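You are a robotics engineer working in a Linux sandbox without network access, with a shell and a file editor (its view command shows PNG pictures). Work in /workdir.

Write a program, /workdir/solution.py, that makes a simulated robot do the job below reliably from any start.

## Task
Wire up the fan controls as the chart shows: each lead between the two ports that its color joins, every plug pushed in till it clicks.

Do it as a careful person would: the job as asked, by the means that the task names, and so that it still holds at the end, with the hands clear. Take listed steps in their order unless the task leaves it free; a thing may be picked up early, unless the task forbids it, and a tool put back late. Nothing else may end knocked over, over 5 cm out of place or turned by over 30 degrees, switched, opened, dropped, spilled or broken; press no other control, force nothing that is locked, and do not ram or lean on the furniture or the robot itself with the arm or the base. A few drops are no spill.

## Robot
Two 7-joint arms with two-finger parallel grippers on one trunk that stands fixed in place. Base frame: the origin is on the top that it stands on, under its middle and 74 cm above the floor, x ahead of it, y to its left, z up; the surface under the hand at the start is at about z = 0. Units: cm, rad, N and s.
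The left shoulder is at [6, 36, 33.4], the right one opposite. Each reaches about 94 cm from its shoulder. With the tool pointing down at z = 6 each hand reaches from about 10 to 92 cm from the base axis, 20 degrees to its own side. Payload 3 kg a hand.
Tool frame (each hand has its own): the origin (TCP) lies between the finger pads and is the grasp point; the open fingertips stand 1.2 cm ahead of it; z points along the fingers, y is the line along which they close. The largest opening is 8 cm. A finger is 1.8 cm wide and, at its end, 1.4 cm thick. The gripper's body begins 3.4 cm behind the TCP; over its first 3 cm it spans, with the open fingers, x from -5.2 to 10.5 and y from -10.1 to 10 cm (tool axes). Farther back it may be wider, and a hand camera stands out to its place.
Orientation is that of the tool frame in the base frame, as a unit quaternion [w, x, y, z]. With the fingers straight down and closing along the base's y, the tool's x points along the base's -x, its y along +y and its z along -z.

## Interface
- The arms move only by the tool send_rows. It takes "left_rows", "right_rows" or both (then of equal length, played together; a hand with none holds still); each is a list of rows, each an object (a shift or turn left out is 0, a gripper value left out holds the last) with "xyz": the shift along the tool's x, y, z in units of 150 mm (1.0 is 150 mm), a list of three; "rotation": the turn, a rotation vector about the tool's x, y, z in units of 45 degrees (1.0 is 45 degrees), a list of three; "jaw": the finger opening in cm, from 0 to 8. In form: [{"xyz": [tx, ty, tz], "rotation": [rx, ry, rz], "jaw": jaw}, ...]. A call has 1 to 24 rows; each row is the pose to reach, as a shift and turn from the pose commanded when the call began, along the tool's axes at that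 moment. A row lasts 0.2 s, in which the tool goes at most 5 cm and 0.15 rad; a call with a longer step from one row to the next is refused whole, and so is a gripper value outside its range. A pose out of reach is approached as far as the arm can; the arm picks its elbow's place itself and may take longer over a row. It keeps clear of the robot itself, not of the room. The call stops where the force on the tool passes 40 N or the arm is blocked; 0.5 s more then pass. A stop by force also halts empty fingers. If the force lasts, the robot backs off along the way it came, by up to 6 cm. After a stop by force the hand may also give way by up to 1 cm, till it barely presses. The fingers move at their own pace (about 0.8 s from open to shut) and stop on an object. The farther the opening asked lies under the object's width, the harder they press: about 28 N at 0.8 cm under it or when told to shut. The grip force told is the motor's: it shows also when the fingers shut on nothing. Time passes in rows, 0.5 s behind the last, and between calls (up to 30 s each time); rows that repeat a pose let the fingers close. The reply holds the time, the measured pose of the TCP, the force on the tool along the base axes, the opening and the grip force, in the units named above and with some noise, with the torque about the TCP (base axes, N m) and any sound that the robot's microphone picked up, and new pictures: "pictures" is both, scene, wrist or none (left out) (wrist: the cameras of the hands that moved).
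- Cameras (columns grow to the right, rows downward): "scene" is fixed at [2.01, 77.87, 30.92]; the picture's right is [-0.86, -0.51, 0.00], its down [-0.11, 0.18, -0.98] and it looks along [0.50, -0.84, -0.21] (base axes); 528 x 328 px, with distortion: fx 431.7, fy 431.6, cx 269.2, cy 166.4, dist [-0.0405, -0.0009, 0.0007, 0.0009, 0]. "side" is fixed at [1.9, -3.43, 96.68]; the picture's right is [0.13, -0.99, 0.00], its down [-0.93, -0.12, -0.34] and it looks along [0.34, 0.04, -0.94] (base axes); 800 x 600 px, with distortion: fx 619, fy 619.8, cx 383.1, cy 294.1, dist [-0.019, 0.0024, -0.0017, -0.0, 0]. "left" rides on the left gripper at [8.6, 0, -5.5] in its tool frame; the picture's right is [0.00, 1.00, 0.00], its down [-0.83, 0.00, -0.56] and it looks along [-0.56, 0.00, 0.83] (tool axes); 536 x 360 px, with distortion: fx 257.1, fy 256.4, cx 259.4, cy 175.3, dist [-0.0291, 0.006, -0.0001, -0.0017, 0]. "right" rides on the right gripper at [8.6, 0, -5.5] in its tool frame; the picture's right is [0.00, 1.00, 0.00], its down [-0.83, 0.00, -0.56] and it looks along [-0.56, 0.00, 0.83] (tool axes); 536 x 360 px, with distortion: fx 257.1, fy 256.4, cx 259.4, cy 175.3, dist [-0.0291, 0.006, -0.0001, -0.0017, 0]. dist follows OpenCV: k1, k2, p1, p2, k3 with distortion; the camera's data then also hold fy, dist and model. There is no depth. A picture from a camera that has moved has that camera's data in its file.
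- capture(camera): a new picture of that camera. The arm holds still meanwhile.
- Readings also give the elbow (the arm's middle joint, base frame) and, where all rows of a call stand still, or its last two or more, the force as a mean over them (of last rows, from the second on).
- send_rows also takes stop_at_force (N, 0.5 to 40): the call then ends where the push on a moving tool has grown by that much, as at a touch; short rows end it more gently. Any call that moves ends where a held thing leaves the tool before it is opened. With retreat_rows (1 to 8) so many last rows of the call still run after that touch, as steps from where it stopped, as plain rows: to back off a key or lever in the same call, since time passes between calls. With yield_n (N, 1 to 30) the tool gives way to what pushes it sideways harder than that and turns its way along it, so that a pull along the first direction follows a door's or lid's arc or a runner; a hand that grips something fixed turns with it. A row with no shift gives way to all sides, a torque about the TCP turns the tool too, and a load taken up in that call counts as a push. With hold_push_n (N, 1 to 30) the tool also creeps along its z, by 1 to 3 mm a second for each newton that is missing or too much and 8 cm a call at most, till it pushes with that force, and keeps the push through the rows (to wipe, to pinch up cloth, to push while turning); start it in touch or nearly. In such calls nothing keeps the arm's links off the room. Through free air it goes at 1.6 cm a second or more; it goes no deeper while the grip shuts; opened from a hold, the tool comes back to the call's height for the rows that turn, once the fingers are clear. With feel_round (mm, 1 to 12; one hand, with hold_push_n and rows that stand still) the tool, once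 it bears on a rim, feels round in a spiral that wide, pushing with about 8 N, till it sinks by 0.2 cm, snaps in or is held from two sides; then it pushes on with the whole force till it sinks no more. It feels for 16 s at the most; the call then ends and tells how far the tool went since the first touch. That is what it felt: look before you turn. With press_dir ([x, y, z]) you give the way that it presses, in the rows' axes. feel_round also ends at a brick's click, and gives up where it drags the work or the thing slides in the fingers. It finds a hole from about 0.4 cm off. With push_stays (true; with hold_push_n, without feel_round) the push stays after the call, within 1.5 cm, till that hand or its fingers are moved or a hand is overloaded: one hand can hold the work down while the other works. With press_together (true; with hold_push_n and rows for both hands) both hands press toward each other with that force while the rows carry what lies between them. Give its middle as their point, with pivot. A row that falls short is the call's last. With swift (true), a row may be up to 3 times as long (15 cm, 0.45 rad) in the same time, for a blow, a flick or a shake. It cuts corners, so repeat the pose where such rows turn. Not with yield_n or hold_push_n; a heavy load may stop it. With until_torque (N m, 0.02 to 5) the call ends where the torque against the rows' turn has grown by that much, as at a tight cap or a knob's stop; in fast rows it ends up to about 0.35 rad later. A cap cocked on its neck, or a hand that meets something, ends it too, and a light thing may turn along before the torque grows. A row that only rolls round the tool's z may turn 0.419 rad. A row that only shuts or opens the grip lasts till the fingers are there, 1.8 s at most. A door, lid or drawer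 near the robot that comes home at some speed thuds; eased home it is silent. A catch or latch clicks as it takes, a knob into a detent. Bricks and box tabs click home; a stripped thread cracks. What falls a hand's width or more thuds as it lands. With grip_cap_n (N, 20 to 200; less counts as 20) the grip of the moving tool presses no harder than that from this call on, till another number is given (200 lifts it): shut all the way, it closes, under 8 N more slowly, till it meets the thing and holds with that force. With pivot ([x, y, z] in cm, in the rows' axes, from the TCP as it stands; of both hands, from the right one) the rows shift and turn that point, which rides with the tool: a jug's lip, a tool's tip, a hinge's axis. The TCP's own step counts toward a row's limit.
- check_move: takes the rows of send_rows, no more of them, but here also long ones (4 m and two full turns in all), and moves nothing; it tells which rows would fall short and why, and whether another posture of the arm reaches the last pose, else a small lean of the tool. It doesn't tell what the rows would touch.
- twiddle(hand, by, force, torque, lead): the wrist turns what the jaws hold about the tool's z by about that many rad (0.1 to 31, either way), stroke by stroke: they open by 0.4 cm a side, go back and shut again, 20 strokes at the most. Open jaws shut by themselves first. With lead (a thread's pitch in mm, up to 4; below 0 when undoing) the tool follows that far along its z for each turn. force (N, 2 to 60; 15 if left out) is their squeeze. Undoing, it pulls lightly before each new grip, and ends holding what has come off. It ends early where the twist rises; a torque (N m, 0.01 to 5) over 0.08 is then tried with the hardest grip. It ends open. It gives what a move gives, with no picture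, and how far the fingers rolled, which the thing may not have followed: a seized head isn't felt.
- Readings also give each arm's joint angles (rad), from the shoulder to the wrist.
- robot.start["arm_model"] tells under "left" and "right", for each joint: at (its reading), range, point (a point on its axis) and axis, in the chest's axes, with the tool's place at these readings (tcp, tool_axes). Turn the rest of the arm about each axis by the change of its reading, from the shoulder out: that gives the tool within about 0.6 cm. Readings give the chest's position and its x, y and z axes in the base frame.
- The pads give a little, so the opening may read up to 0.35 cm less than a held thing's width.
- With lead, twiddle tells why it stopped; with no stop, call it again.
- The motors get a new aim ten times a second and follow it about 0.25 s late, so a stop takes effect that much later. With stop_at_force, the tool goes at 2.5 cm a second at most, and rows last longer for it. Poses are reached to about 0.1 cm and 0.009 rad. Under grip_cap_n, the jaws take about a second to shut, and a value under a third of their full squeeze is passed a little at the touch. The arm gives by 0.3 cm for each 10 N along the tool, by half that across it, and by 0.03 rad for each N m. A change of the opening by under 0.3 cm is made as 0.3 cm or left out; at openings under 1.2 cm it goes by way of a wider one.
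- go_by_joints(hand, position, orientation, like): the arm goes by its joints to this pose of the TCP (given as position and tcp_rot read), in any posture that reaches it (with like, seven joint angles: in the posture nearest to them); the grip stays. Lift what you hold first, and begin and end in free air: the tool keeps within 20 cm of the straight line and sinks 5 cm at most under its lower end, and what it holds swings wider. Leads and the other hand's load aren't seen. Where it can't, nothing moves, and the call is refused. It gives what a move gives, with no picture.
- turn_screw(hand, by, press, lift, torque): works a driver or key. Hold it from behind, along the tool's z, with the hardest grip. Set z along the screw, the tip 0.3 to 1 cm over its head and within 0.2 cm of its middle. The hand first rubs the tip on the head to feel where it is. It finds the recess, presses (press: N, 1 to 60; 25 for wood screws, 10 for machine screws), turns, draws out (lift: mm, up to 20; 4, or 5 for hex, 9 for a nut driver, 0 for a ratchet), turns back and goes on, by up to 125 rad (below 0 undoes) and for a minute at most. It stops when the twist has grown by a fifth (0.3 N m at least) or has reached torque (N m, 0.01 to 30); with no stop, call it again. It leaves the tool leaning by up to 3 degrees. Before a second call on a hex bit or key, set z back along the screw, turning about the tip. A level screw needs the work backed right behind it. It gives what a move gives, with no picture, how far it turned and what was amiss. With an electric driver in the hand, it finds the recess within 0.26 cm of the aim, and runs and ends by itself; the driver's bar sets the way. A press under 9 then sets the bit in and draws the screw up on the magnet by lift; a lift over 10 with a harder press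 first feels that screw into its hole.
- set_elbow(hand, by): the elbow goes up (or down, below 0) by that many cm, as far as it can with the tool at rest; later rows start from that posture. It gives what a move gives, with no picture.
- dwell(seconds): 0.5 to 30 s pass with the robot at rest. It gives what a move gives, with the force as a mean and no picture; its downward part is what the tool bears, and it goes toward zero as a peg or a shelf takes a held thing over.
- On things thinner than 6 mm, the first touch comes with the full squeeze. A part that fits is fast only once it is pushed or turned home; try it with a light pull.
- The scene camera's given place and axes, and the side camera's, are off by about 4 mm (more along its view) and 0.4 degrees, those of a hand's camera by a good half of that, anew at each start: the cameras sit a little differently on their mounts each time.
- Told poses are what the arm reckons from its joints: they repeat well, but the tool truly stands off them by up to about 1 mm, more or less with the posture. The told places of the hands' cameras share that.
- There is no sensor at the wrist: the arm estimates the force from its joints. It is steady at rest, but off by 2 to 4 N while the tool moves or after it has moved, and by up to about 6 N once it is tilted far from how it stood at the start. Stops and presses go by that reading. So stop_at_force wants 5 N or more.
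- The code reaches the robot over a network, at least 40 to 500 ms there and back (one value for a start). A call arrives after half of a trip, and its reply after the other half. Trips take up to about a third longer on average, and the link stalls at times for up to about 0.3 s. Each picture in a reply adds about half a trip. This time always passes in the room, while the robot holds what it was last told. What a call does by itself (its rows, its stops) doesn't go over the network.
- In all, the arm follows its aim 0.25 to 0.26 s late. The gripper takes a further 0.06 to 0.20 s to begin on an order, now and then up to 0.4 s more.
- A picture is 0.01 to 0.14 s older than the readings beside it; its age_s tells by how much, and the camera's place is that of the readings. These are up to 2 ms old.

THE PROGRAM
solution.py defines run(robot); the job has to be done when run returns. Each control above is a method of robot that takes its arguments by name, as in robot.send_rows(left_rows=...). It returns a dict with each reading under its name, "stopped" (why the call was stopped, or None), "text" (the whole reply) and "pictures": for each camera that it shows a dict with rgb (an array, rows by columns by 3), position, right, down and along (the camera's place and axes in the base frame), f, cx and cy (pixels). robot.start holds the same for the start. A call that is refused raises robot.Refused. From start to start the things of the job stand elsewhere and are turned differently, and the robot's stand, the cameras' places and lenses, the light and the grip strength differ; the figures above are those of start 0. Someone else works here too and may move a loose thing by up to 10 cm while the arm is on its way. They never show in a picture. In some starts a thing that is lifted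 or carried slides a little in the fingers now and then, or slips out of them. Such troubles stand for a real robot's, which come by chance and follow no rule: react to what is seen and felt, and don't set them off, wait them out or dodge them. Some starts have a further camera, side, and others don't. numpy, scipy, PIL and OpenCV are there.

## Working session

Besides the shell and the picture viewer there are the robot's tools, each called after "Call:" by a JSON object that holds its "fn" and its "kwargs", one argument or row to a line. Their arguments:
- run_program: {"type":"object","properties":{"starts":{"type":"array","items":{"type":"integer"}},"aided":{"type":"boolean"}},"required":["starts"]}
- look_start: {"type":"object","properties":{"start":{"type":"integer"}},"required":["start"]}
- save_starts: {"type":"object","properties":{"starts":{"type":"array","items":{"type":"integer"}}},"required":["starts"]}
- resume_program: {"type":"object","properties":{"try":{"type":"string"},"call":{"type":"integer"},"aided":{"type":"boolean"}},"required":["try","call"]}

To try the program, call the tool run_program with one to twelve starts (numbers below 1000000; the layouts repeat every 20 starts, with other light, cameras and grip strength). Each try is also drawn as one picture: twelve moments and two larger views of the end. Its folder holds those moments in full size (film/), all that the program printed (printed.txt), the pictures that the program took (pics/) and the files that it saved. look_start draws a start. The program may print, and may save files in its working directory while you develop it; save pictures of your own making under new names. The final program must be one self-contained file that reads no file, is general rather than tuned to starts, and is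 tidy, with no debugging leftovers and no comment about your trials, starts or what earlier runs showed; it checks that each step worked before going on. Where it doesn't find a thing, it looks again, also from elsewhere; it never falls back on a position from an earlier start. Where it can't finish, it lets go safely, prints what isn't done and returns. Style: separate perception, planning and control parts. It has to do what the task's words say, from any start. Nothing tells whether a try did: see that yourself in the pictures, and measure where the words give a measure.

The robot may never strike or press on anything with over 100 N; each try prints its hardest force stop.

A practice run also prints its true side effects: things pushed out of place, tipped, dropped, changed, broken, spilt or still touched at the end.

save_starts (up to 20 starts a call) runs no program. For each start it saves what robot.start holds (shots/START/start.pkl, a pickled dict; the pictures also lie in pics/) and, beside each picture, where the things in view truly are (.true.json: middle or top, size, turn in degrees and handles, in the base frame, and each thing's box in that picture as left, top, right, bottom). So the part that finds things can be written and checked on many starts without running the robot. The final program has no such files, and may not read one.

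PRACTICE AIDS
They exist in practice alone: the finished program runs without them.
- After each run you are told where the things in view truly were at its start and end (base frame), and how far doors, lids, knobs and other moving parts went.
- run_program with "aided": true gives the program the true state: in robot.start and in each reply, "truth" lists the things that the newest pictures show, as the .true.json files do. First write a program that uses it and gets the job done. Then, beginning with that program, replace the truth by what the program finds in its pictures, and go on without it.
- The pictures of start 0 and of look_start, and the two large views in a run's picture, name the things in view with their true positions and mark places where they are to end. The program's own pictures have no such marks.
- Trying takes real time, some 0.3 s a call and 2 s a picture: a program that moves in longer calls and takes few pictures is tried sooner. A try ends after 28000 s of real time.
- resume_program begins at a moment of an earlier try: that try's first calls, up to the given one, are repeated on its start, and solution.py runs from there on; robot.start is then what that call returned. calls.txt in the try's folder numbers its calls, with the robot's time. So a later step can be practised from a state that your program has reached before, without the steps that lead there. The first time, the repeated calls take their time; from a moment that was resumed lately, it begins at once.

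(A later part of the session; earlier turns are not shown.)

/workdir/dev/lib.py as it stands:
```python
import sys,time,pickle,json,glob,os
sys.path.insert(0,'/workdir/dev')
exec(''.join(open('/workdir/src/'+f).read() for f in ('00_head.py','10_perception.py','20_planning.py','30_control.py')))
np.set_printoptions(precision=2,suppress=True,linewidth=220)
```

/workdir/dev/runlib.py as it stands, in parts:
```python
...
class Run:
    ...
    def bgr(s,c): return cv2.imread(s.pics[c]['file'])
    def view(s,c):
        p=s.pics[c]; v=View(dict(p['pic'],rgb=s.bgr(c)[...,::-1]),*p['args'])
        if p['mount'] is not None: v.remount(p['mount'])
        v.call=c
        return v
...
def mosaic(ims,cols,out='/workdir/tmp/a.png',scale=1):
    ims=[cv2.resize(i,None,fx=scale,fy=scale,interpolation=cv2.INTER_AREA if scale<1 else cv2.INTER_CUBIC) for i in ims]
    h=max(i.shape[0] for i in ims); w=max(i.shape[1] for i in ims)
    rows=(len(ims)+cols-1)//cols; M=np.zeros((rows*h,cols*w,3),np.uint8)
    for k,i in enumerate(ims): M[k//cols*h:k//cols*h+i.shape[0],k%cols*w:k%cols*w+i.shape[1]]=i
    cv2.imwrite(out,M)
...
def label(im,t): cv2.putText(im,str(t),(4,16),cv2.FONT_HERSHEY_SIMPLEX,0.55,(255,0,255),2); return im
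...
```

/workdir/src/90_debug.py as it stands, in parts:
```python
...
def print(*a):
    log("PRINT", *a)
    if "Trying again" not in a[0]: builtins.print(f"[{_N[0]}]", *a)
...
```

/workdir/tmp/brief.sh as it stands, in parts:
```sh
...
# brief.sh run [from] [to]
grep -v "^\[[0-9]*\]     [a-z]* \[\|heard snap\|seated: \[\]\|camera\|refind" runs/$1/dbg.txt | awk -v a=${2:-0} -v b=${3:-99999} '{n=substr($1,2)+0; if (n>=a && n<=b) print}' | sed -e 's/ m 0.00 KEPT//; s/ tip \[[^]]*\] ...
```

Call:
{"fn": "run_program", "kwargs": {
  "starts": [0,1,2,3,4,6,7,8,10,11,14,19],
  "aided": true
}}

```text
start 0: the program ran to its end; ended at 1224 s after 563 calls; force stops 1, the hardest at 52 N; side effects: none; picture: runs/016_start0/film.png
truly, at the start (base frame, cm): blue lead middle [34.1, 5.0, 0.3]; blue plug middle [35.3, 23.1, 0.6], turned 176.0 degrees; blue plug middle [33.0, -13.2, 0.6], turned -3.0 degrees; green lead middle [38.2, -1.2, 0.3]; green plug middle [37.4, 17.0, 0.6], turned -178.0 degrees; green plug middle [39.0, -19.4, 0.6], turned 3.0 degrees; red lead middle [43.5, 7.7, 0.3]; red plug middle [45.1, 25.8, 0.6], turned 174.0 degrees; red plug middle [42.0, -10.5, 0.6], turned -4.0 degrees; yellow lead middle [44.5, 0.3, 0.3]; yellow plug middle [45.1, 18.4, 0.6], turned 177.0 degrees; yellow plug middle [44.1, -17.9, 0.6], turned -1.0 degrees; black lead middle [53.2, 0.5, 0.4]; black plug middle [48.8, 17.9, 0.6], turned -169.0 degrees; black plug middle [57.7, -16.8, 0.7], turned 1.0 degrees; wiring chart middle [63.4, 10.7, 13.3], turned -92.0 degrees
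truly, at the end (base frame, cm): blue lead middle [22.5, 3.2, 13.3]; blue plug middle [26.0, 7.5, 4.7], turned 169.0 degrees; blue plug middle [26.0, -0.5, 4.7], turned 12.0 degrees; green lead middle [30.1, -18.6, 12.2]; green plug middle [26.0, -10.5, 4.7], turned 170.0 degrees; green plug middle [38.8, -26.5, 4.7], turned 20.0 degrees; red lead middle [22.5, 20.9, 13.1]; red plug middle [26.0, 26.5, 4.7], turned 169.0 degrees; red plug middle [26.0, 17.5, 4.7], turned -3.0 degrees; yellow lead middle [28.9, -17.7, 3.6]; yellow plug middle [38.9, -7.3, 0.7], turned -98.0 degrees; yellow plug middle [26.0, -24.5, 4.8], turned 73.0 degrees; black lead middle [47.3, 6.2, 1.7]; black plug middle [46.1, 16.4, 0.8], turned -86.0 degrees; black plug middle [48.1, -8.2, 0.7], turned -14.0 degrees
[563] Not plugged in: wall FAN, receiver FAN IN, receiver FAN OUT
real 1510 s, cpu 143 s

start 1: the program ran to its end; ended at 817 s after 393 calls; force stops 0; side effects: none; picture: runs/016_start1/film.png
truly, at the start (base frame, cm): blue lead middle [40.0, -6.1, 0.3]; blue plug middle [34.6, 11.1, 0.6], turned -168.0 degrees; blue plug middle [46.2, -23.1, 0.6], turned 18.0 degrees; green lead middle [36.8, 8.8, 0.3]; green plug middle [34.6, 26.9, 0.6], turned -173.0 degrees; green plug middle [39.2, -9.2, 0.7], turned -3.0 degrees; red lead middle [41.2, -0.4, 0.4]; red plug middle [42.5, 17.7, 0.6], turned 176.0 degrees; red plug middle [40.6, -18.6, 0.6], turned -4.0 degrees; yellow lead middle [42.4, 5.7, 0.4]; yellow plug middle [39.9, 23.6, 0.6], turned -178.0 degrees; yellow plug middle [44.9, -12.2, 0.6], turned 4.0 degrees; black lead middle [52.4, -9.7, 0.4]; black plug middle [49.0, 8.1, 0.7], turned 10.0 degrees; black plug middle [55.3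, -27.4, 0.6], turned -177.0 degrees; wiring chart middle [62.3, 4.7, 13.3], turned -88.0 degrees
truly, at the end (base frame, cm): blue lead middle [26.2, 0.3, 6.0]; blue plug middle [26.0, 7.5, 4.7], turned -168.0 degrees; blue plug middle [26.0, -0.5, 4.7], turned 7.0 degrees; green lead middle [30.5, 7.4, 2.5]; green plug middle [32.2, 25.3, 0.7], turned -10.0 degrees; green plug middle [31.0, -9.8, 1.1], turned 100.0 degrees; red lead middle [22.2, 20.4, 12.7]; red plug middle [26.0, 26.5, 4.8], turned 166.0 degrees; red plug middle [26.0, 17.5, 4.7], turned 41.0 degrees; yellow lead middle [22.1, -18.1, 11.9]; yellow plug middle [26.1, -15.5, 4.7], turned 122.0 degrees; yellow plug middle [26.0, -24.5, 4.7], turned 39.0 degrees; black lead middle [32.7, 2.4, 4.0]; black plug middle [26.0, 12.5, 4.7], turned -133.0 degrees; black plug middle [46.9, -4.9, 0.7], turned -110.0 degrees
[393] Not plugged in: receiver FAN IN, receiver LIGHT OUT, lamp POWER
real 1083 s, cpu 133 s

start 2: the program ran to its end; ended at 1488 s after 651 calls; force stops 2, the hardest at 83 N; side effects: none; picture: runs/016_start2/film.png
truly, at the start (base frame, cm): blue lead middle [34.3, -2.7, 0.3]; blue plug middle [34.7, 15.5, 0.6], turned 178.0 degrees; blue plug middle [34.1, -20.9, 0.6], turned 0.0 degrees; green lead middle [38.8, -4.5, 0.3]; green plug middle [39.3, 13.7, 0.6], turned 178.0 degrees; green plug middle [38.3, -22.7, 0.6], turned -1.0 degrees; red lead middle [42.5, -4.0, 0.3]; red plug middle [42.6, 14.2, 0.6], turned 179.0 degrees; red plug middle [42.6, -22.2, 0.6], turned 1.0 degrees; yellow lead middle [45.0, 2.6, 0.3]; yellow plug middle [45.4, 20.7, 0.6], turned 178.0 degrees; yellow plug middle [44.7, -15.6, 0.6], turned 0.0 degrees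; black lead middle [52.1, -6.5, 0.4]; black plug middle [48.4, 11.2, 0.7], turned 12.0 degrees; black plug middle [55.3, -24.2, 0.6], turned -176.0 degrees; wiring chart middle [63.1, 4.2, 13.3], turned -91.0 degrees
truly, at the end (base frame, cm): blue lead middle [22.0, -2.2, 13.1]; blue plug middle [26.0, 2.5, 4.7], turned 174.0 degrees; blue plug middle [25.9, -5.5, 4.8], turned 23.0 degrees; green lead middle [33.5, -20.0, 8.6]; green plug middle [38.8, -31.5, 4.7], turned 173.0 degrees; green plug middle [26.0, -15.5, 4.7], turned -1.0 degrees; red lead middle [22.3, 15.8, 13.0]; red plug middle [26.0, 21.5, 4.7], turned -173.0 degrees; red plug middle [26.0, 12.5, 4.7], turned 27.0 degrees; yellow lead middle [20.1, -25.2, 8.2]; yellow plug middle [25.9, -29.5, 4.8], turned -179.0 degrees; yellow plug middle [25.9, -20.5, 4.8], turned 111.0 degrees; black lead middle [36.2, -0.7, 3.1]; black plug middle [25.9, 7.5, 4.8], turned -41.0 degrees; black plug middle [50.0, -9.8, 0.6], turned -131.0 degrees
[651] Not plugged in: receiver FAN IN
real 1686 s, cpu 192 s

start 3: the program ran to its end; ended at 1089 s after 469 calls; force stops 0; side effects: none; picture: runs/016_start3/film.png
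truly, at the start (base frame, cm): blue lead middle [33.1, 0.7, 0.3]; blue plug middle [34.3, 18.9, 0.7], turned 171.0 degrees; blue plug middle [31.9, -17.4, 0.7], turned 88.0 degrees; green lead middle [39.6, 9.3, 0.4]; green plug middle [40.2, 26.9, 0.6], turned 168.0 degrees; green plug middle [46.3, -6.9, 0.7], turned 32.0 degrees; red lead middle [42.0, 2.5, 0.3]; red plug middle [42.9, 20.7, 0.6], turned 176.0 degrees; red plug middle [41.1, -15.6, 0.6], turned -2.0 degrees; yellow lead middle [48.1, -7.4, 0.3]; yellow plug middle [44.1, 10.3, 0.6], turned -168.0 degrees; yellow plug middle [52.3, -25.0, 0.6], turned 13.0 degrees; black lead middle [48.5, -10.7, 0.4]; black plug middle [49.1, 7.4, 0.6], turned 178.0 degrees; black plug middle [48.3, -28.9, 0.6], turned 0.0 degrees; wiring chart middle [62.1, 8.1, 13.3], turned -90.0 degrees
truly, at the end (base frame, cm): blue lead middle [26.4, -2.9, 6.0]; blue plug middle [26.0, 7.5, 4.7], turned 179.0 degrees; blue plug middle [32.6, -17.6, 0.8], turned -28.0 degrees; green lead middle [32.3, -15.5, 6.8]; green plug middle [38.7, -26.5, 4.8], turned -155.0 degrees; green plug middle [26.0, -10.5, 4.7], turned -4.0 degrees; red lead middle [26.2, 13.0, 6.2]; red plug middle [26.0, 26.5, 4.7], turned 177.0 degrees; red plug middle [31.3, -3.3, 1.2], turned 1.0 degrees; yellow lead middle [23.8, -16.5, 12.7]; yellow plug middle [26.0, -15.5, 4.7], turned 172.0 degrees; yellow plug middle [25.9, -24.5, 4.8], turned -16.0 degrees; black lead middle [23.3, 3.3, 13.0]; black plug middle [26.0, 12.5, 4.7], turned -165.0 degrees; black plug middle [26.0, -5.5, 4.7], turned -5.0 degrees
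[469] Not plugged in: wall LINE, receiver LIGHT IN
real 1435 s, cpu 129 s

start 4: the program ran to its end; ended at 1043 s after 447 calls; force stops 0; side effects: none; picture: runs/016_start4/film.png
truly, at the start (base frame, cm): blue lead middle [33.4, 1.0, 0.3]; blue plug middle [32.6, 19.1, 0.6], turned -178.0 degrees; blue plug middle [34.3, -17.2, 0.6], turned 3.0 degrees; green lead middle [37.4, -0.9, 0.3]; green plug middle [38.0, 17.3, 0.7], turned -175.0 degrees; green plug middle [37.2, -19.0, 0.6], turned -1.0 degrees; red lead middle [38.7, 6.5, 0.3]; red plug middle [36.8, 24.5, 0.6], turned -175.0 degrees; red plug middle [40.9, -11.6, 0.6], turned 7.0 degrees; yellow lead middle [46.5, -8.5, 0.3]; yellow plug middle [46.0, 9.7, 0.6], turned -179.0 degrees; yellow plug middle [47.3, -26.6, 0.6], turned 3.0 degrees; black lead middle [48.5, 6.5, 0.3]; black plug middle [48.8, 24.7, 0.6], turned 179.0 degrees; black plug middle [48.3, -11.7, 0.6], turned 0.0 degrees; wiring chart middle [62.9, 6.8, 13.3], turned -93.0 degrees
truly, at the end (base frame, cm): blue lead middle [21.8, 2.7, 12.9]; blue plug middle [26.0, 7.5, 4.7], turned 171.0 degrees; blue plug middle [25.9, -0.5, 4.8], turned 27.0 degrees; green lead middle [42.2, -0.6, 0.3]; green plug middle [42.6, 17.6, 0.7], turned 179.0 degrees; green plug middle [41.2, -18.7, 0.7], turned 152.0 degrees; red lead middle [29.1, 26.5, 4.4]; red plug middle [26.0, 26.5, 4.7], turned -152.0 degrees; red plug middle [40.4, 16.3, 0.8], turned 36.0 degrees; yellow lead middle [34.8, -25.4, 5.5]; yellow plug middle [26.0, -15.5, 4.7], turned -106.0 degrees; yellow plug middle [48.9, -33.3, 0.7], turned -75.0 degrees; black lead middle [24.9, 2.4, 13.2]; black plug middle [26.0, 12.5, 4.8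], turned -51.0 degrees; black plug middle [26.0, -5.5, 4.7], turned -81.0 degrees; wiring chart middle [62.9, 6.8, 13.3], turned -93.0 degrees
[447] The arm isn't parked: the left arm was held up: it fell short
[447] Not plugged in: wall LINE, receiver LIGHT OUT, motor POWER, lamp POWER
real 1260 s, cpu 150 s

start 6: the program ran to its end; ended at 1062 s after 534 calls; force stops 1, the hardest at 54 N; side effects: none; picture: runs/016_start6/film.png
truly, at the start (base frame, cm): blue lead middle [33.6, 3.8, 0.3]; blue plug middle [34.7, 22.0, 0.6], turned -3.0 degrees; blue plug middle [32.4, -14.3, 0.6], turned 176.0 degrees; green lead middle [34.6, -5.1, 0.3]; green plug middle [36.7, 12.9, 0.6], turned 169.0 degrees; green plug middle [32.9, -23.2, 0.6], turned -5.0 degrees; red lead middle [41.4, -1.4, 0.3]; red plug middle [42.0, 16.8, 0.6], turned 178.0 degrees; red plug middle [41.0, -19.6, 0.6], turned -1.0 degrees; yellow lead middle [40.4, 11.9, 0.4]; yellow plug middle [41.8, 29.6, 0.6], turned 169.0 degrees; yellow plug middle [46.2, -4.7, 0.6], turned 36.0 degrees; black lead middle [47.1, -10.1, 0.3]; black plug middle [49.4, 7.9, 0.6], turned 173.0 degrees; black plug middle [45.0, -28.2, 0.6], turned -6.0 degrees; wiring chart middle [62.7, 13.5, 13.3], turned -92.0 degrees
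truly, at the end (base frame, cm): blue lead middle [22.2, 3.1, 13.3]; blue plug middle [26.0, 7.5, 4.8], turned -170.0 degrees; blue plug middle [25.9, -0.5, 4.8], turned -2.0 degrees; green lead middle [30.6, -19.2, 12.5]; green plug middle [26.0, -10.5, 4.7], turned 45.0 degrees; green plug middle [38.8, -26.5, 4.7], turned 156.0 degrees; red lead middle [22.0, 20.4, 12.4]; red plug middle [26.0, 26.5, 4.7], turned 174.0 degrees; red plug middle [26.0, 17.5, 4.7], turned 28.0 degrees; yellow lead middle [20.9, -18.1, 11.1]; yellow plug middle [25.9, -24.5, 4.9], turned 148.0 degrees; yellow plug middle [26.0, -15.5, 4.7], turned 62.0 degrees; black lead middle [23.1, 3.3, 12.7]; black plug middle [26.0, 12.5, 4.8], turned -166.0 degrees; black plug middle [26.1, -5.5, 4.8], turned -9.0 degrees
[534] All five leads are plugged in.
real 1313 s, cpu 116 s

start 7: the program ran to its end; ended at 958 s after 444 calls; force stops 0; side effects: none; picture: runs/016_start7/film.png
truly, at the start (base frame, cm): blue lead middle [35.0, 7.1, 0.3]; blue plug middle [33.6, 25.2, 0.6], turned -176.0 degrees; blue plug middle [36.4, -11.0, 0.6], turned 5.0 degrees; green lead middle [43.9, -6.4, 0.4]; green plug middle [39.0, 11.1, 0.6], turned 15.0 degrees; green plug middle [48.3, -24.0, 0.6], turned -169.0 degrees; red lead middle [41.8, 8.2, 0.4]; red plug middle [40.4, 26.2, 0.6], turned -176.0 degrees; red plug middle [43.0, -9.9, 0.7], turned -13.0 degrees; yellow lead middle [44.4, -6.5, 0.3]; yellow plug middle [44.2, 11.7, 0.6], turned 180.0 degrees; yellow plug middle [44.8, -24.7, 0.6], turned 1.0 degrees; black lead middle [49.7, 3.2, 0.3]; black plug middle [47.6, 21.3, 0.6], turned -174.0 degrees; black plug middle [51.9, -14.8, 0.6], turned 7.0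 degrees; wiring chart middle [63.7, 10.7, 13.3], turned -91.0 degrees
truly, at the end (base frame, cm): blue lead middle [22.7, 5.5, 12.9]; blue plug middle [26.0, 7.5, 4.7], turned 129.0 degrees; blue plug middle [26.0, -0.5, 4.7], turned 10.0 degrees; green lead middle [32.5, -17.5, 3.9]; green plug middle [26.0, -10.5, 4.7], turned 41.0 degrees; green plug middle [47.4, -24.3, 0.7], turned 69.0 degrees; red lead middle [22.0, 21.3, 12.9]; red plug middle [26.0, 26.5, 4.7], turned 166.0 degrees; red plug middle [26.0, 17.5, 4.7], turned 16.0 degrees; yellow lead middle [30.6, -18.0, 4.0]; yellow plug middle [26.0, -15.5, 4.8], turned 168.0 degrees; yellow plug middle [45.0, -24.7, 0.6], turned -127.0 degrees; black lead middle [25.1, 0.9, 7.7]; black plug middle [26.0, 12.5, 4.8], turned -166.0 degrees; black plug middle [25.9, -5.5, 4.8], turned 45.0 degrees
[444] Not plugged in: motor POWER, lamp POWER
real 1179 s, cpu 114 s

start 8: the program ran to its end; ended at 862 s after 434 calls; force stops 0; side effects: none; picture: runs/016_start8/film.png
truly, at the start (base frame, cm): blue lead middle [34.9, 3.3, 0.3]; blue plug middle [34.8, 21.5, 0.6], turned 180.0 degrees; blue plug middle [35.1, -14.9, 0.6], turned 1.0 degrees; green lead middle [38.5, 3.8, 0.3]; green plug middle [38.4, 22.0, 0.6], turned 180.0 degrees; green plug middle [38.6, -14.4, 0.6], turned 1.0 degrees; red lead middle [42.5, 1.0, 0.3]; red plug middle [42.6, 19.2, 0.6], turned 179.0 degrees; red plug middle [42.6, -17.2, 0.6], turned 1.0 degrees; yellow lead middle [47.4, -6.2, 0.3]; yellow plug middle [45.8, 11.8, 0.6], turned -175.0 degrees; yellow plug middle [49.3, -24.3, 0.6], turned 6.0 degrees; black lead middle [51.6, -5.7, 0.3]; black plug middle [50.2, 12.4, 0.6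], turned -176.0 degrees; black plug middle [53.3, -23.8, 0.6], turned 6.0 degrees; wiring chart middle [63.2, 8.8, 13.3], turned -92.0 degrees
truly, at the end (base frame, cm): blue lead middle [21.7, 2.8, 12.8]; blue plug middle [26.0, 7.5, 4.7], turned -179.0 degrees; blue plug middle [26.0, -0.5, 4.8], turned 13.0 degrees; green lead middle [30.1, -18.6, 12.2]; green plug middle [26.0, -10.5, 4.7], turned 172.0 degrees; green plug middle [38.8, -26.5, 4.7], turned 19.0 degrees; red lead middle [22.0, 20.4, 12.5]; red plug middle [26.0, 26.5, 4.7], turned 169.0 degrees; red plug middle [26.0, 17.5, 4.7], turned 43.0 degrees; yellow lead middle [23.3, -17.7, 13.2]; yellow plug middle [26.0, -15.5, 4.7], turned 154.0 degrees; yellow plug middle [26.0, -24.5, 4.8], turned -1.0 degrees; black lead middle [24.2, 4.8, 12.9]; black plug middle [26.0, 12.5, 4.7], turned 175.0 degrees; black plug middle [26.0, -5.5, 4.7], turned 7.0 degrees
[434] All five leads are plugged in.
real 1112 s, cpu 94 s

start 10: the program ran to its end; ended at 907 s after 438 calls; force stops 1, the hardest at 56 N; side effects: none; picture: runs/016_start10/film.png
truly, at the start (base frame, cm): blue lead middle [32.4, -4.4, 0.3]; blue plug middle [33.2, 13.8, 0.6], turned 177.0 degrees; blue plug middle [31.8, -22.5, 0.6], turned -2.0 degrees; green lead middle [38.6, 0.1, 0.3]; green plug middle [38.1, 18.3, 0.6], turned -179.0 degrees; green plug middle [39.3, -18.1, 0.6], turned 2.0 degrees; red lead middle [42.5, -4.0, 0.3]; red plug middle [42.6, 14.2, 0.6], turned 179.0 degrees; red plug middle [42.6, -22.2, 0.6], turned 1.0 degrees; yellow lead middle [50.1, -15.3, 0.4]; yellow plug middle [45.0, 1.9, 0.6], turned -174.0 degrees; yellow plug middle [54.9, -32.5, 0.6],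 turned 4.0 degrees; black lead middle [51.5, -5.8, 0.3]; black plug middle [50.8, 12.0, 0.6], turned -164.0 degrees; black plug middle [46.7, -23.0, 0.6], turned -16.0 degrees; wiring chart middle [64.0, -3.8, 13.3], turned -90.0 degrees
truly, at the end (base frame, cm): blue lead middle [26.1, -8.8, 6.6]; blue plug middle [26.0, 2.5, 4.7], turned 172.0 degrees; blue plug middle [33.2, -23.4, 1.0], turned -11.0 degrees; green lead middle [33.0, -20.4, 6.9]; green plug middle [38.8, -31.5, 4.7], turned -161.0 degrees; green plug middle [26.0, -15.5, 4.8], turned -11.0 degrees; red lead middle [22.1, 15.2, 12.7]; red plug middle [26.0, 21.5, 4.7], turned -178.0 degrees; red plug middle [25.9, 12.5, 4.7], turned 22.0 degrees; yellow lead middle [22.2, -26.7, 12.8]; yellow plug middle [26.0, -20.5, 4.7], turned -179.0 degrees; yellow plug middle [26.0, -29.5, 4.7], turned 21.0 degrees; black lead middle [22.6, -2.0, 12.4]; black plug middle [26.0, 7.5, 4.7], turned -174.0 degrees; black plug middle [25.9, -10.5, 4.7], turned 20.0 degrees
[438] Not plugged in: receiver LIGHT IN
real 1136 s, cpu 99 s

start 11: the program ran to its end; ended at 772 s after 336 calls; force stops 0; side effects: none; picture: runs/016_start11/film.png
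truly, at the start (base frame, cm): blue lead middle [34.5, 3.6, 0.3]; blue plug middle [33.4, 21.8, 0.6], turned -177.0 degrees; blue plug middle [35.6, -14.5, 0.6], turned 4.0 degrees; green lead middle [38.0, 5.2, 0.3]; green plug middle [37.5, 23.4, 0.6], turned -179.0 degrees; green plug middle [38.7, -12.9, 0.6], turned 2.0 degrees; red lead middle [42.1, 4.5, 0.3]; red plug middle [41.4, 22.7, 0.6], turned -178.0 degrees; red plug middle [43.0, -13.6, 0.6], turned 3.0 degrees; yellow lead middle [49.4, -3.4, 0.4]; yellow plug middle [45.8, 12.7, 0.6], turned 164.0 degrees; yellow plug middle [60.7, -17.0, 0.8], turned 18.0 degrees; black lead middle [50.6, 3.4, 0.4]; black plug middle [49.2, 21.4, 0.6], turned 15.0 degrees; black plug middle [50.1, -14.8, 0.7], turned -174.0 degrees; wiring chart middle [63.5, 6.6, 13.3], turned -88.0 degrees
truly, at the end (base frame, cm): blue lead middle [22.5, 2.8, 13.4]; blue plug middle [26.0, 7.5, 4.7], turned -179.0 degrees; blue plug middle [26.0, -0.5, 4.7], turned 10.0 degrees; green lead middle [29.6, 1.2, 5.0]; green plug middle [42.1, 10.7, 0.6], turned 108.0 degrees; green plug middle [26.0, -10.5, 4.7], turned 0.0 degrees; red lead middle [22.0, 20.0, 12.2]; red plug middle [26.0, 26.5, 4.7], turned 171.0 degrees; red plug middle [26.0, 17.5, 4.7], turned 45.0 degrees; yellow lead middle [40.1, -15.9, 3.6]; yellow plug middle [26.1, -15.5, 4.8], turned -177.0 degrees; black lead middle [49.7, -0.9, 0.6]; black plug middle [50.0, 17.3, 0.6], turned 178.0 degrees; black plug middle [48.4, -19.1, 0.7], turned -13.0 degrees
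[336] Not plugged in: wall FAN, receiver FAN IN, motor POWER, lamp POWER
real 1077 s, cpu 124 s

start 14: the program ran to its end; ended at 1456 s after 610 calls; force stops 0; side effects: none; picture: runs/016_start14/film.png
truly, at the start (base frame, cm): blue lead middle [33.5, 2.7, 0.3]; blue plug middle [34.3, 20.8, 0.6], turned 177.0 degrees; blue plug middle [32.7, -15.5, 0.6], turned -2.0 degrees; green lead middle [37.5, -12.0, 2.0]; green plug middle [22.2, -4.6, 4.0], turned 79.0 degrees; green plug middle [46.2, -26.6, 0.7], turned 15.0 degrees; red lead middle [40.9, 2.8, 0.3]; red plug middle [38.8, 20.8, 0.6], turned 7.0 degrees; red plug middle [41.4, -15.3, 0.7], turned 178.0 degrees; yellow lead middle [46.2, 2.6, 0.3]; yellow plug middle [46.5, 20.8, 0.6], turned 179.0 degrees; yellow plug middle [46.0, -15.6, 0.6], turned -1.0 degrees; black lead middle [49.7, 1.0, 0.3]; black plug middle [49.8, 19.2, 0.6], turned 179.0 degrees; black plug middle [49.8, -17.2, 0.6], turned 1.0 degrees; wiring chart middle [62.7, 7.9, 13.3], turned -88.0 degrees
truly, at the end (base frame, cm): blue lead middle [22.0, 2.8, 13.0]; blue plug middle [26.0, 7.5, 4.7], turned 179.0 degrees; blue plug middle [26.0, -0.5, 4.7], turned 9.0 degrees; green lead middle [30.1, -20.3, 11.9]; green plug middle [26.0, -10.5, 4.7], turned -123.0 degrees; green plug middle [38.8, -26.5, 4.7], turned -10.0 degrees; red lead middle [22.0, 21.1, 12.8]; red plug middle [26.0, 26.5, 4.7], turned -173.0 degrees; red plug middle [25.9, 17.5, 4.7], turned 23.0 degrees; yellow lead middle [21.2, -16.7, 8.8]; yellow plug middle [26.0, -15.5, 4.7], turned 157.0 degrees; yellow plug middle [26.0, -24.5, 4.8], turned -13.0 degrees; black lead middle [22.8, 3.3, 12.5]; black plug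 middle [26.0, 12.5, 4.7], turned -169.0 degrees; black plug middle [25.9, -5.5, 4.7], turned -8.0 degrees
[610] All five leads are plugged in.
real 1642 s, cpu 200 s

start 19: the program ran to its end; ended at 987 s after 477 calls; force stops 0; side effects: none; picture: runs/016_start19/film.png
truly, at the start (base frame, cm): blue lead middle [33.5, -5.4, 0.3]; blue plug middle [34.2, 12.8, 0.6], turned 177.0 degrees; blue plug middle [32.8, -23.5, 0.6], turned -2.0 degrees; green lead middle [38.7, -10.0, 0.3]; green plug middle [35.3, 7.9, 0.6], turned 15.0 degrees; green plug middle [40.5, -28.0, 0.6], turned -176.0 degrees; red lead middle [43.1, -9.0, 0.5]; red plug middle [42.9, 9.2, 0.7], turned -174.0 degrees; red plug middle [42.8, -27.2, 0.6], turned 1.0 degrees; yellow lead middle [44.0, -1.9, 0.3]; yellow plug middle [39.4, 15.5, 0.6], turned -166.0 degrees; yellow plug middle [44.5, -19.4, 0.6], turned -14.0 degrees; black lead middle [48.8, -1.5, 0.3]; black plug middle [49.6, 16.6, 0.6], turned 177.0 degrees; black plug middle [48.1, -19.7, 0.6], turned -2.0 degrees; wiring chart middle [63.4, -6.4, 13.3], turned -88.0 degrees
truly, at the end (base frame, cm): blue lead middle [21.3, -4.4, 11.3]; blue plug middle [26.0, -2.5, 4.8], turned 138.0 degrees; blue plug middle [26.0, -10.5, 4.7], turned 10.0 degrees; green lead middle [30.5, -28.4, 6.0]; green plug middle [31.3, -13.8, 1.4], turned -150.0 degrees; green plug middle [38.8, -36.5, 4.7], turned 60.0 degrees; red lead middle [22.8, 11.3, 13.6]; red plug middle [26.0, 16.5, 4.7], turned 171.0 degrees; red plug middle [26.0, 7.5, 4.8], turned 24.0 degrees; yellow lead middle [24.8, -26.5, 6.7]; yellow plug middle [26.0, -25.5, 4.7], turned 158.0 degrees; yellow plug middle [26.0, -34.5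, 4.7], turned 34.0 degrees; black lead middle [25.2, -8.6, 8.1]; black plug middle [26.0, 2.5, 4.7], turned -170.0 degrees; black plug middle [26.0, -15.5, 4.7], turned 29.0 degrees
[477] Not plugged in: receiver LIGHT OUT
real 1283 s, cpu 143 s
```

```bash
cd /workdir && cat > tmp/sum.py <<'E'
import sys,re
def summ(run):
    out=[];cur=''
    for l in open(f'/workdir/runs/{run}/dbg.txt'):
        n=l.split(']')[0][1:]
        l=re.sub(r'\s+',' ',l)
        m=re.search(r'MOVE cpu \S+ (\w)\w+ cost (\S+) (\w{3})\w* \[ ?(\S+) (\S+) (\S+) ?\] yaw (\S+) dip (\S+) m \S+ -> (port \d|push)(.*)',l)
        if m:
            out.append(cur); by='b' if 'by [' in m[10] else ''
            cur=f"{n}{m[1].upper()} {m[3]}({float(m[4]):.0f},{float(m[5]):.0f},{m[7]})>{m[9][-1] if 'port' in m[9] else 'push'}{by}"
        elif 'MOVE' in l: out.append(cur); cur=f'{n} none'
        elif 'press False' in l: cur+='x'
        elif 'press True' in l: cur+='!'
        elif 'Trying again' in l: cur+=' <'+l.split('again: ')[1][:46].strip().replace('the ','')+'>'
        elif 'heard' in l and 'snap' not in l and 'heard None' not in l: cur+=' '+l.split('heard ')[1].split(' stopped')[0]
        elif 'MISSING' in l: cur+=' M'+l.split()[-1]
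        elif 'stop at' in l and 'guard None' in l: cur+=f' HARD@{n}'
        elif 'Traceback' in l: cur+=' TRACEBACK'
    print(run,'|'.join(out+[cur]))
for r in sys.argv[2:]: summ(f'{sys.argv[1]}_start{r}')
E
python tmp/sum.py 016 0 1 2 3 4 6 7 8 10 11 14 19
```

```text
016_start0 |36R red(45,26,83)>0!|73L red(38,2,-60)>1!|111R blu(35,23,88)>3!|149L blu(33,-13,-80)>4 <there is no room round plug>|163L blu(33,-13,-79)>4!|200L yel(44,-18,-91)>8b HARD@237x <left arm was held up: it fell short>|253R yel(45,-17,-98)>push|269L yel(42,-17,-101)>8!|310L yel(37,-5,50)>push|322R yel(40,-7,34)>7xxxxxxx <plug didn't click>|401L gre(39,-19,-99)>9!|443R gre(37,0,68)>push|459R gre(41,-1,44)>6!|495R bla(49,18,102)>push|507R bla(43,16,121)>2 <right arm was held up: stopped in row 7 (r>|531 none|545 none|559 none
016_start1 |36L yel(45,-12,-86)>8!|77R yel(37,1,56)>7!|114R red(42,18,86)>0!|153L red(39,4,-45)>1!|189R blu(35,11,104)>3!|228L blu(42,-13,-46)>4!|265L bla(55,-27,-83)>5 <there is no room round plug>|277L bla(55,-27,-85)>5 <there is no room round plug>|289L bla(49,8,100)>push|301R bla(41,5,129)>2!|342 none M1|356 none|370L bla(44,-8,-58)>5 <plug is no longer where it was> M1|389 none
016_start2 |36R blu(35,15,91)>3!|73L blu(34,-20,-65)>4!|111L yel(45,21,90)>push|123R yel(43,21,100)>8x HARD@163!|182R yel(45,-23,4)>7xx!|234L gre(38,-23,-91)>6!|273L gre(38,9,43)>push|285L gre(40,8,33)>push|297R gre(41,6,26)>9!|336R red(43,14,96)>0!|373L red(36,-2,-56)>push|389L red(39,-1,-42)>1 <there is no room round plug>|400L red(39,-1,-42)>1 <there is no room round plug>|411L red(39,-1,-42)>push|425L red(37,-3,-50)>1 <there is no room round plug>|436L red(37,-3,-50)>1 <there is no room round plug> M1|447R red(37,-3,-50)>push|461L red(39,-2,-43)>1!|498L bla(48,11,102)>push|510R bla(43,9,120)>2 <right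 arm was held up: stopped in row 2 (r>|540L bla(45,11,-76)>2 HARD@543 <left arm was held up: stopped in row 18 (l>|550 none|564 none|578L bla(45,11,-49)>2!|619 none|633 none|647 none
016_start3 |36R blu(34,19,88)>3!|74R yel(52,-25,-70)>8 <plug has turned too far in fingers>|99R yel(56,-30,8)>8!|139R yel(43,-1,62)>7!|176R gre(46,-7,-47)>6b!|212R gre(41,4,66)>9 <fingers came down on something>|226R gre(41,4,66)>9 <fingers came down on something>|240R red(43,21,87)>0!|277R gre(43,4,13)>9x!|322R bla(40,6,91)>2b!|362L bla(38,-6,-31)>5 <there is no room round plug>|375L bla(38,-6,-32)>5 <there is no room round plug>|386L bla(38,-6,-32)>push|400L bla(37,-9,-28)>5!|437 none|451 none|465 none
016_start4 |36R blu(32,19,94)>3!|73L blu(34,-16,-64)>4!|109L yel(47,-26,-88)>8 <plug has turned too far in fingers>|135R yel(40,-1,55)>7!|172R yel(48,-29,35)>push|186L red(36,25,96)>0b <left arm was held up: it fell short>|211L bla(49,25,90)>push|223R bla(42,24,104)>2!|264L bla(43,-7,-26)>5 <fingers came down on something>|280L bla(44,-8,-26)>5 <fingers came down on something>|294R bla(44,-8,-26)>push|309R bla(45,-5,-6)>5!|345L red(37,25,95)>0b!|389L red(40,16,-51)>1 <fingers came down on something>|403L red(40,16,-51)>1 <fingers came down on something> <left arm was held up: it fell short> <left arm was held up: it fell short> <left arm was held up: it fell short> <left arm was held up: it fell short> <left arm was held up: it fell short> <left arm was held up: it fell short> <left arm was held up: it fell short> <left arm was held up: it fell short> <left arm was held up: it fell short> <left arm was held up: it fell short> <left arm was held up: it fell short> <left arm was held up: it fell short> <left arm was held up: it fell short> <left arm was held up: it fell short> <left arm was held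 up: it fell short> <left arm was held up: it fell short> <left arm was held up: it fell short> <left arm was held up: it fell short> <left arm was held up: it fell short> <left arm was held up: it fell short> <left arm was held up: it fell short> <left arm was held up: it fell short> <left arm was held up: it fell short> <left arm was held up: it fell short> <left arm was held up: it fell short> <left arm was held up: it fell short> <left arm was held up: it fell short> <left arm was held up: it fell short> <left arm was held up: it fell short> <left arm was held up: it fell short> <left arm was held up: it fell short> <left arm was held up: it fell short> <left arm was held up: it fell short> <left arm was held up: it fell short> <left arm was held up: it fell short>
016_start6 |36R blu(34,22,88)>3!|72R blu(33,-14,-79)>push|84L blu(35,-15,-71)>4!|121R yel(42,30,80)>8x HARD@170!|189R yel(45,-8,21)>7!|225R red(42,17,89)>0!|263L red(35,2,-55)>push|280L red(40,3,-38)>1!|316L gre(34,-21,-102)>push|330L gre(37,-21,-97)>push|342L gre(39,-21,-95)>9!|381L gre(37,-1,67)>push|393R gre(40,-2,55)>6!|430R bla(49,8,84)>push|442R bla(41,8,113)>2b!|481R bla(39,-6,-26)>push|493R bla(42,-1,1)>5!
016_start7 |36L blu(37,-11,-86)>4!|73R blu(34,25,66)>3!|112R red(40,26,95)>0!|151L red(37,4,-51)>1 <there is no room round plug>|164L red(37,4,-51)>push|178L red(39,5,-37)>1!|213L bla(48,21,97)>push|226R bla(44,21,111)>2!|265L bla(45,-6,-36)>5!|304R yel(44,12,91)>7!|342R gre(37,9,86)>6!|379R gre(47,-24,-23)>push <fingers came down on something>|390R gre(47,-24,-23)>push <fingers came down on something>|401R gre(47,-24,-23)>push <fingers came down on something>|412 none|426 none|440 none
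016_start8 |36R blu(35,22,91)>3!|73L blu(35,-14,-60)>4!|110R red(43,19,90)>0!|149L red(39,4,-44)>1!|187L yel(49,-24,-84)>8!|230R yel(39,-2,46)>7!|267L gre(39,-14,-90)>9!|309L gre(37,0,68)>push|321R gre(41,-1,52)>6!|358L bla(53,-24,-81)>5!|397L bla(45,11,9)>2!
016_start10 |36R blu(33,14,89)>3!|73R red(42,14,90)>0!|108L red(39,-3,-61)>1!|146L gre(39,-18,-88)>6b!|184R yel(45,2,98)>7!|221R yel(49,-31,-11)>8 HARD@250!|267R gre(37,6,42)>9!|304R bla(51,12,107)>push|316R bla(43,10,129)>2!|353R bla(39,-14,-37)>push|365L bla(41,-12,-27)>5!|406 none|420 none|434 none
016_start11 |36R blu(33,22,94)>3!|72L blu(35,-14,-56)>4!|110R red(41,23,92)>0!|152L red(38,3,-51)>1!|189L gre(39,-13,-88)>6!|228L gre(35,15,49)>push|240L gre(40,13,31)>push|252R yel(46,13,76)>7!|291L yel(28,-16,156)>8 <plug is no longer where it was> M1|304 none M1|318 none M1|332 none
016_start14 |36R red(39,21,97)>0!|74L red(35,2,-60)>1!|111R yel(46,-16,-91)>push|127L yel(44,-15,-93)>8!|166R yel(38,-0,35)>7!|205R gre(22,-5,174)>6!|244L gre(46,-26,-41)>push|260R gre(49,-23,-5)>push|274R gre(49,-20,3)>9 <fingers came down on something>|286L blu(34,21,89)>push|303L gre(49,-20,3)>9 <fingers came down on something>|317R blu(40,20,70)>3!|356R blu(33,-15,-80)>push|368R blu(36,-16,-64)>push|380L blu(39,-14,-41)>4!|418L gre(49,-20,4)>9 <fingers came down on something>|432L gre(49,-20,4)>9 <fingers came down on something>|446L bla(50,-17,-90)>push|460R gre(49,-20,4)>push|474R gre(49,-18,14)>9!|510R bla(50,19,91)>push|522R bla(41,19,110)>2b!|560R bla(39,-6,-25)>push|572R bla(42,-0,1)>5!
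016_start19 |33L blu(33,-23,-92)>4!|73R blu(36,14,64)>3!|113R red(43,9,95)>0b!|153L red(38,-3,-63)>1!|190L yel(44,-19,-105)>8!|228R yel(35,-10,62)>push|244L gre(41,-28,-93)>9 <plug can't be brought to its port as it is>|263R gre(41,-28,-94)>push|279L gre(38,-27,-105)>9!|321R yel(39,-12,46)>7!|360R bla(50,17,88)>push|372R bla(42,16,118)>2!|410R bla(43,-16,-19)>5!|445 none|459 none|473 none
```

```bash
cd /workdir/dev && cat > last.py <<'E'
from runlib import *
ims=[]
for n in sys.argv[2:]:
    n,_,c=n.partition(':')
    r=Run(f'{sys.argv[1]}_start{n}'); st=r.states[int(c) if c else max(r.states)]
    V=[r.view(c) for c in st['views']]
    k=min(range(len(V)),key=lambda i:np.linalg.norm(V[i].origin[:2]-(35,0)))
    ims.append(label(r.bgr(st['views'][k])[::-1,::-1][0:330,40:500].copy(),f"{n}:{st['call']}"))
mosaic(ims,3)
E
python last.py 016 0 1 2 3 4 7 10 11 19
```

```text
(no output)
```

View /workdir/tmp/a.png

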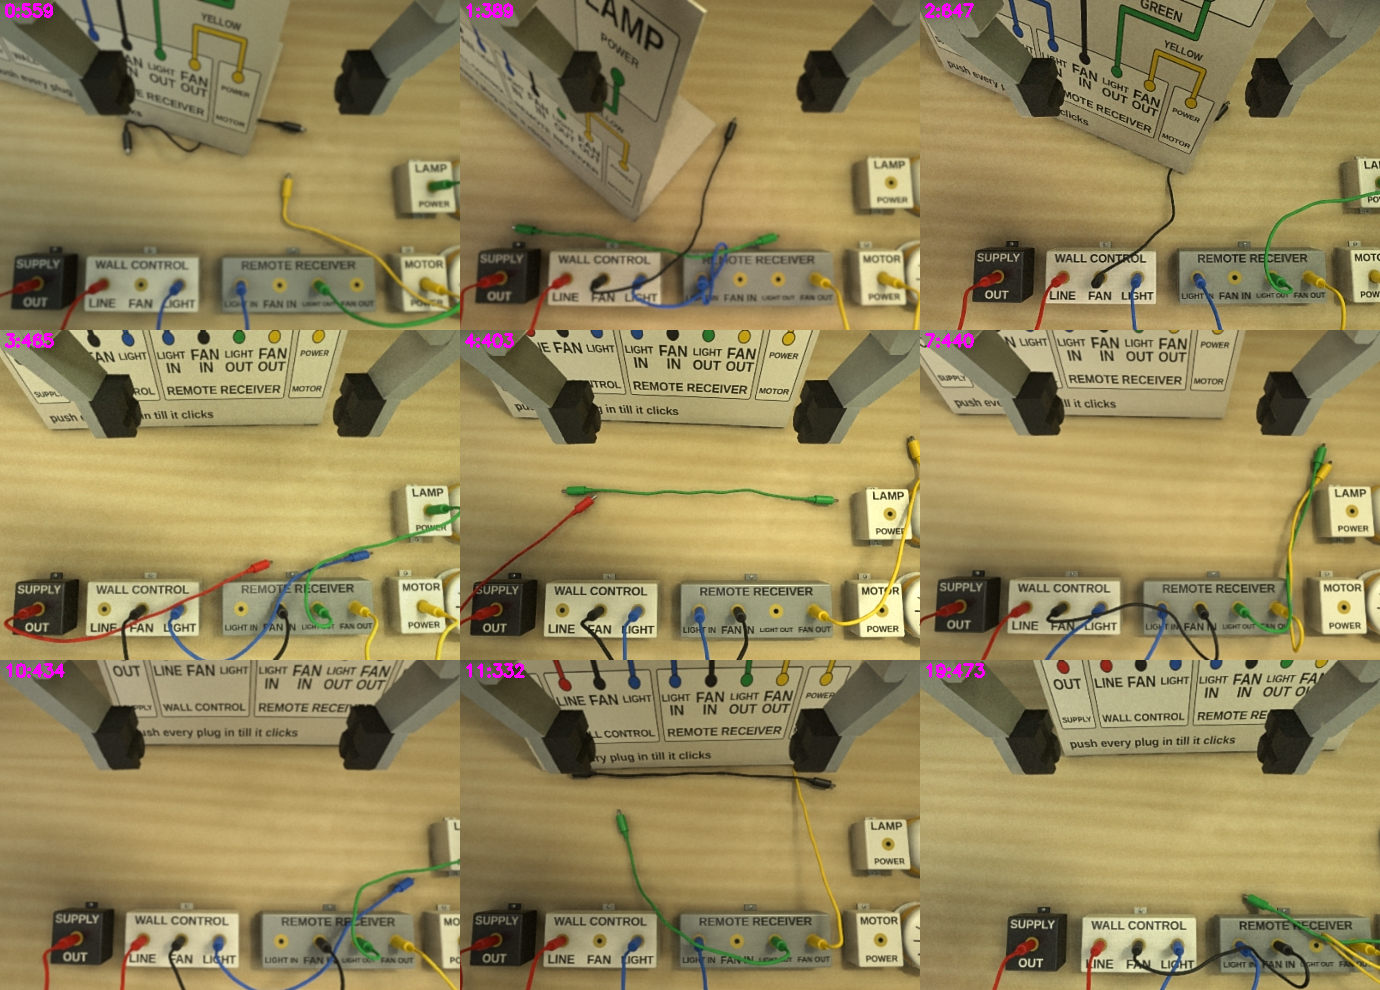

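```bash
cd /workdir && b(){ echo "== $1"; awk -v a=$2 -v b=$3 '{n=substr($1,2)+0; if (n>=a && n<=b) print}' runs/016_start$1/dbg.txt | grep -v "^\[[0-9]*\]     [a-z]* \[\|heard snap\|seated:\|SURVEY\|MOVE" | sed -e 's/; the commanded pose.*//; s/(the readings.*//; s/  */ /g' | cut -c1-200; }; b 0 201 238; b 0 323 350; b 2 124 165; b 10 222 252; b 3 75 95; b 3 213 220; b 4 265 275; b 4 187 200;  b 4 404 412; b 2 374 395
```

```text
== 0
[202] refind yellow [ 44.1 -17.79 0.65] yaw -91 dip -0 m 0.88 err [0. 0.11 0.05] true dip 0
[204] refind yellow [ 44.08 -17.75 0.65] yaw -91 dip 0 m 0.91 err [-0.02 0.15 0.05] true dip 0
[213] hole [ 26. -24.42] shift [-0.1 -0.04]
[215] hold [-0.36 0.07 1.05] th 77 m 0.77 prior [-0.36 1.05] 72 w 1.18 yl [10. 64.] true [-0.46 -0.03 1.08] tilt 12
[237] heard None stopped stopped in row 2 (left hand): the force on the tool passed its limit at 52 N 
[237] stop at [ 26.72 -24.35 5.45] [10. 68.] force [-5.3 3.1 23.8] -> [ 1.4 -0.5 4.3] guard None
[238] press False at [ 26.73 -24.34] grip 27.6: 1.12/1 1.02/3 0.91/5 0.86/6 0.84/10 0.83/13 0.76/16 0.74/18 0.66/21 0.62/24 0.59/26 0.44/29 0.38/30 0.14/21 0.13/7 0.13/10 0.12/11 0.10/14 0.07/24 0.05/
== 0
[326] refind yellow [40.01 -7.27 0.65] yaw 34 dip 0 m 0.84 err [-0.09 0.03 -0.15] true dip 5
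[328] refind yellow [40.01 -7.35 0.65] yaw 35 dip 0 m 0.86 err [-0.09 -0.05 -0.15] true dip 5
[336] hole [ 26.02 -15.47] shift [-0.09 -0.05]
[338] hold [-0.27 0.04 1.11] th 59 m 0.75 prior [-0.32 1.01] 72 w 1.18 yl [-0. 72.] true [-0.43 0.02 0.94] tilt 5
[345] press False at [ 26.86 -15.43] grip 27.6: 1.09/2 0.98/2 0.95/6 0.95/15 0.95/6
== 2
[128] refind yellow [43.21 20.63 0.65] yaw 98 dip 0 m 0.84 err [ 0.01 -0.07 0.05] true dip 0
[130] refind yellow [43.11 20.7 0.65] yaw 98 dip 0 m 0.93 err [-0.09 0. 0.05] true dip 0
[139] hole [ 25.9 -29.45] shift [-0.04 0.04]
[141] hold [-0.27 0.04 1.07] th 76 m 0.76 prior [-0.38 1.04] 72 w 1.16 yl [-10. 68.] true [-0.39 0.02 1.14] tilt 7
[149] press False at [ 26.53 -29.6 ] grip 40.1: 1.12/-0 0.97/2 0.92/2 0.84/6 0.80/12 0.80/5
[163] stop at [ 26.82 -29.69 5.49] [-10. 67.] force [ 4.9 1.4 25.4] -> [ 5.4 -0.3 7. ] guard None
[165] press True at [ 26.82 -29.69] grip 39.7: 1.20/-0 0.99/1 0.90/4 0.79/8 0.76/10 0.69/15 0.64/17 0.57/22 0.34/20 0.27/21 0.26/25 0.15/7 0.15/6 0.15/1
== 10
[223] refind yellow [ 48.55 -31.36 1.07] yaw -13 dip 25 m 0.84 err [-0.05 0.14 -0.03] true dip 25
[225] refind yellow [ 48.54 -31.37 1.12] yaw -13 dip 23 m 0.85 err [-0.06 0.13 0.02] true dip 25
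[233] hole [ 25.92 -29.41] shift [0.02 0.01]
[235] hold [-0.54 0.07 0.97] th 71 m 0.76 prior [-0.42 1.01] 72 w 1.15 yl [ 0. 68.] true [-0.52 0.03 0.95] tilt 2
[250] heard None stopped stopped in row 1 (right hand): the force on the tool passed its limit at 56 N 
[250] stop at [ 26.65 -29.48 5.43] [ 1. 67.] force [ 6.3 -3.1 21.7] -> [ 4.5 -5.1 0.5] guard None
[250] press True at [ 26.65 -29.48] grip 32.2: 1.17/0 1.02/-1 0.91/2 0.83/4 0.72/8 0.63/10 0.60/13 0.53/18 0.48/22 0.27/18 0.09/19 -0.02/22 -0.12/0
[252] heard None stopped stopped in row 2 (right hand): the force on the tool changed by as much as was asked
[252] stop at [ 28.13 -29.45 6.05] [ 0. 67.] force [ 3.1 -1.7 -1.8] -> [ 2. -2.3 3. ] guard 12
== 3
[76] refind yellow [ 52.07 -24.83 1.43] yaw -76 dip 34 m 0.71 err [-0.23 0.17 0.83] true dip 0
[78] refind yellow [ 52.12 -24.69 1.13] yaw -77 dip 11 m 0.83 err [-0.18 0.31 0.53] true dip 0
[86] hole [ 25.93 -24.43] shift [-0.05 -0.08]
[88] hold [-0.16 0.07 1.26] th 82 m 0.75 prior [-0.35 1.04] 72 w 1.02 yl [-10. 68.] true [-0.52 -0.06 1.52] tilt 16
[93] PRINT Trying again: the plug has turned too far in the fingers
== 3
[214] refind green [40.62 3.61 0.65] yaw 66 dip 0 m 0.89 err [-0.18 0.01 -0.05] true dip 3
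[216] refind green [40.65 3.68 0.65] yaw 66 dip 0 m 0.91 err [-0.15 0.08 -0.05] true dip 3
[218] heard None stopped stopped in row 5 (right hand): the force on the tool changed by as much as was asked
[218] stop at [40.37 3.11 2.45] [ 65. -18.] force [-0.3 -1.1 0. ] -> [0.9 1. 0.6] guard 8
[219] heard None stopped stopped in row 3 (right hand): the force on the tool changed by as much as was asked
[219] stop at [40.38 3.15 2.46] [ 66. -18.] force [0.9 1. 0.6] -> [-0.6 0.9 1.7] guard 8
[220] PRINT Trying again: the fingers came down on something
== 4
[268] refind black [43.44 -7.45 0.65] yaw -26 dip -0 m 0.78 err [-0.16 0.25 -0.05] true dip 0
[270] refind black [43.69 -7.59 0.33] yaw -25 dip -9 m 0.79 err [ 0.09 0.11 -0.37] true dip 0
[272] heard None stopped stopped in row 6 (left hand): the force on the tool changed by as much as was asked
[272] stop at [43.04 -7.32 1.52] [-25. -18.] force [ 0.1 -1.2 -0.5] -> [-0.1 -1. 0.3] guard 8
[273] heard None stopped stopped in row 2 (left hand): the force on the tool changed by as much as was asked
[273] stop at [43.04 -7.31 1.52] [-25. -18.] force [-0.1 -1. 0.3] -> [-0.2 -0.3 0.2] guard 8
[274] PRINT Trying again: the fingers came down on something
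== 4
[192] refind red [36.55 24.61 0.65] yaw 96 dip 0 m 0.85 err [-0.15 0.11 -0.05] true dip 0
[194] refind red [36.65 24.54 0.65] yaw 96 dip 0 m 0.94 err [-0.05 0.04 -0.05] true dip 0
== 4
[405] refind red [40.36 16.44 0.65] yaw -50 dip 0 m 0.91 err [-0.04 0.14 -0.15] true dip 5
[407] refind red [40.37 16.4 0.65] yaw -49 dip 0 m 0.91 err [-0.03 0.1 -0.15] true dip 5
[409] heard None stopped stopped in row 6 (left hand): the force on the tool changed by as much as was asked
[409] stop at [39.91 16.93 2.35] [-50. -18.] force [-0.8 -0.8 0. ] -> [-1.7 -0.6 1.7] guard 8
[410] heard None stopped stopped in row 2 (left hand): the force on the tool changed by as much as was asked
[410] stop at [39.93 16.94 2.35] [-50. -18.] force [-1.7 -0.6 1.7] -> [-3.2 1.4 5.9] guard 8
[411] PRINT Trying again: the fingers came down on something
[412] PRINT Trying again: the left arm was held up: it fell short
== 2
[391] refind red [38.54 -1.36 0.65] yaw -42 dip 0 m 0.91 err [ 0.04 0.04 -0.05] true dip 5
[393] refind red [38.53 -1.32 0.65] yaw -42 dip 0 m 0.94 err [ 0.03 0.08 -0.05] true dip 5
[394] PRINT Trying again: there is no room round the plug
```

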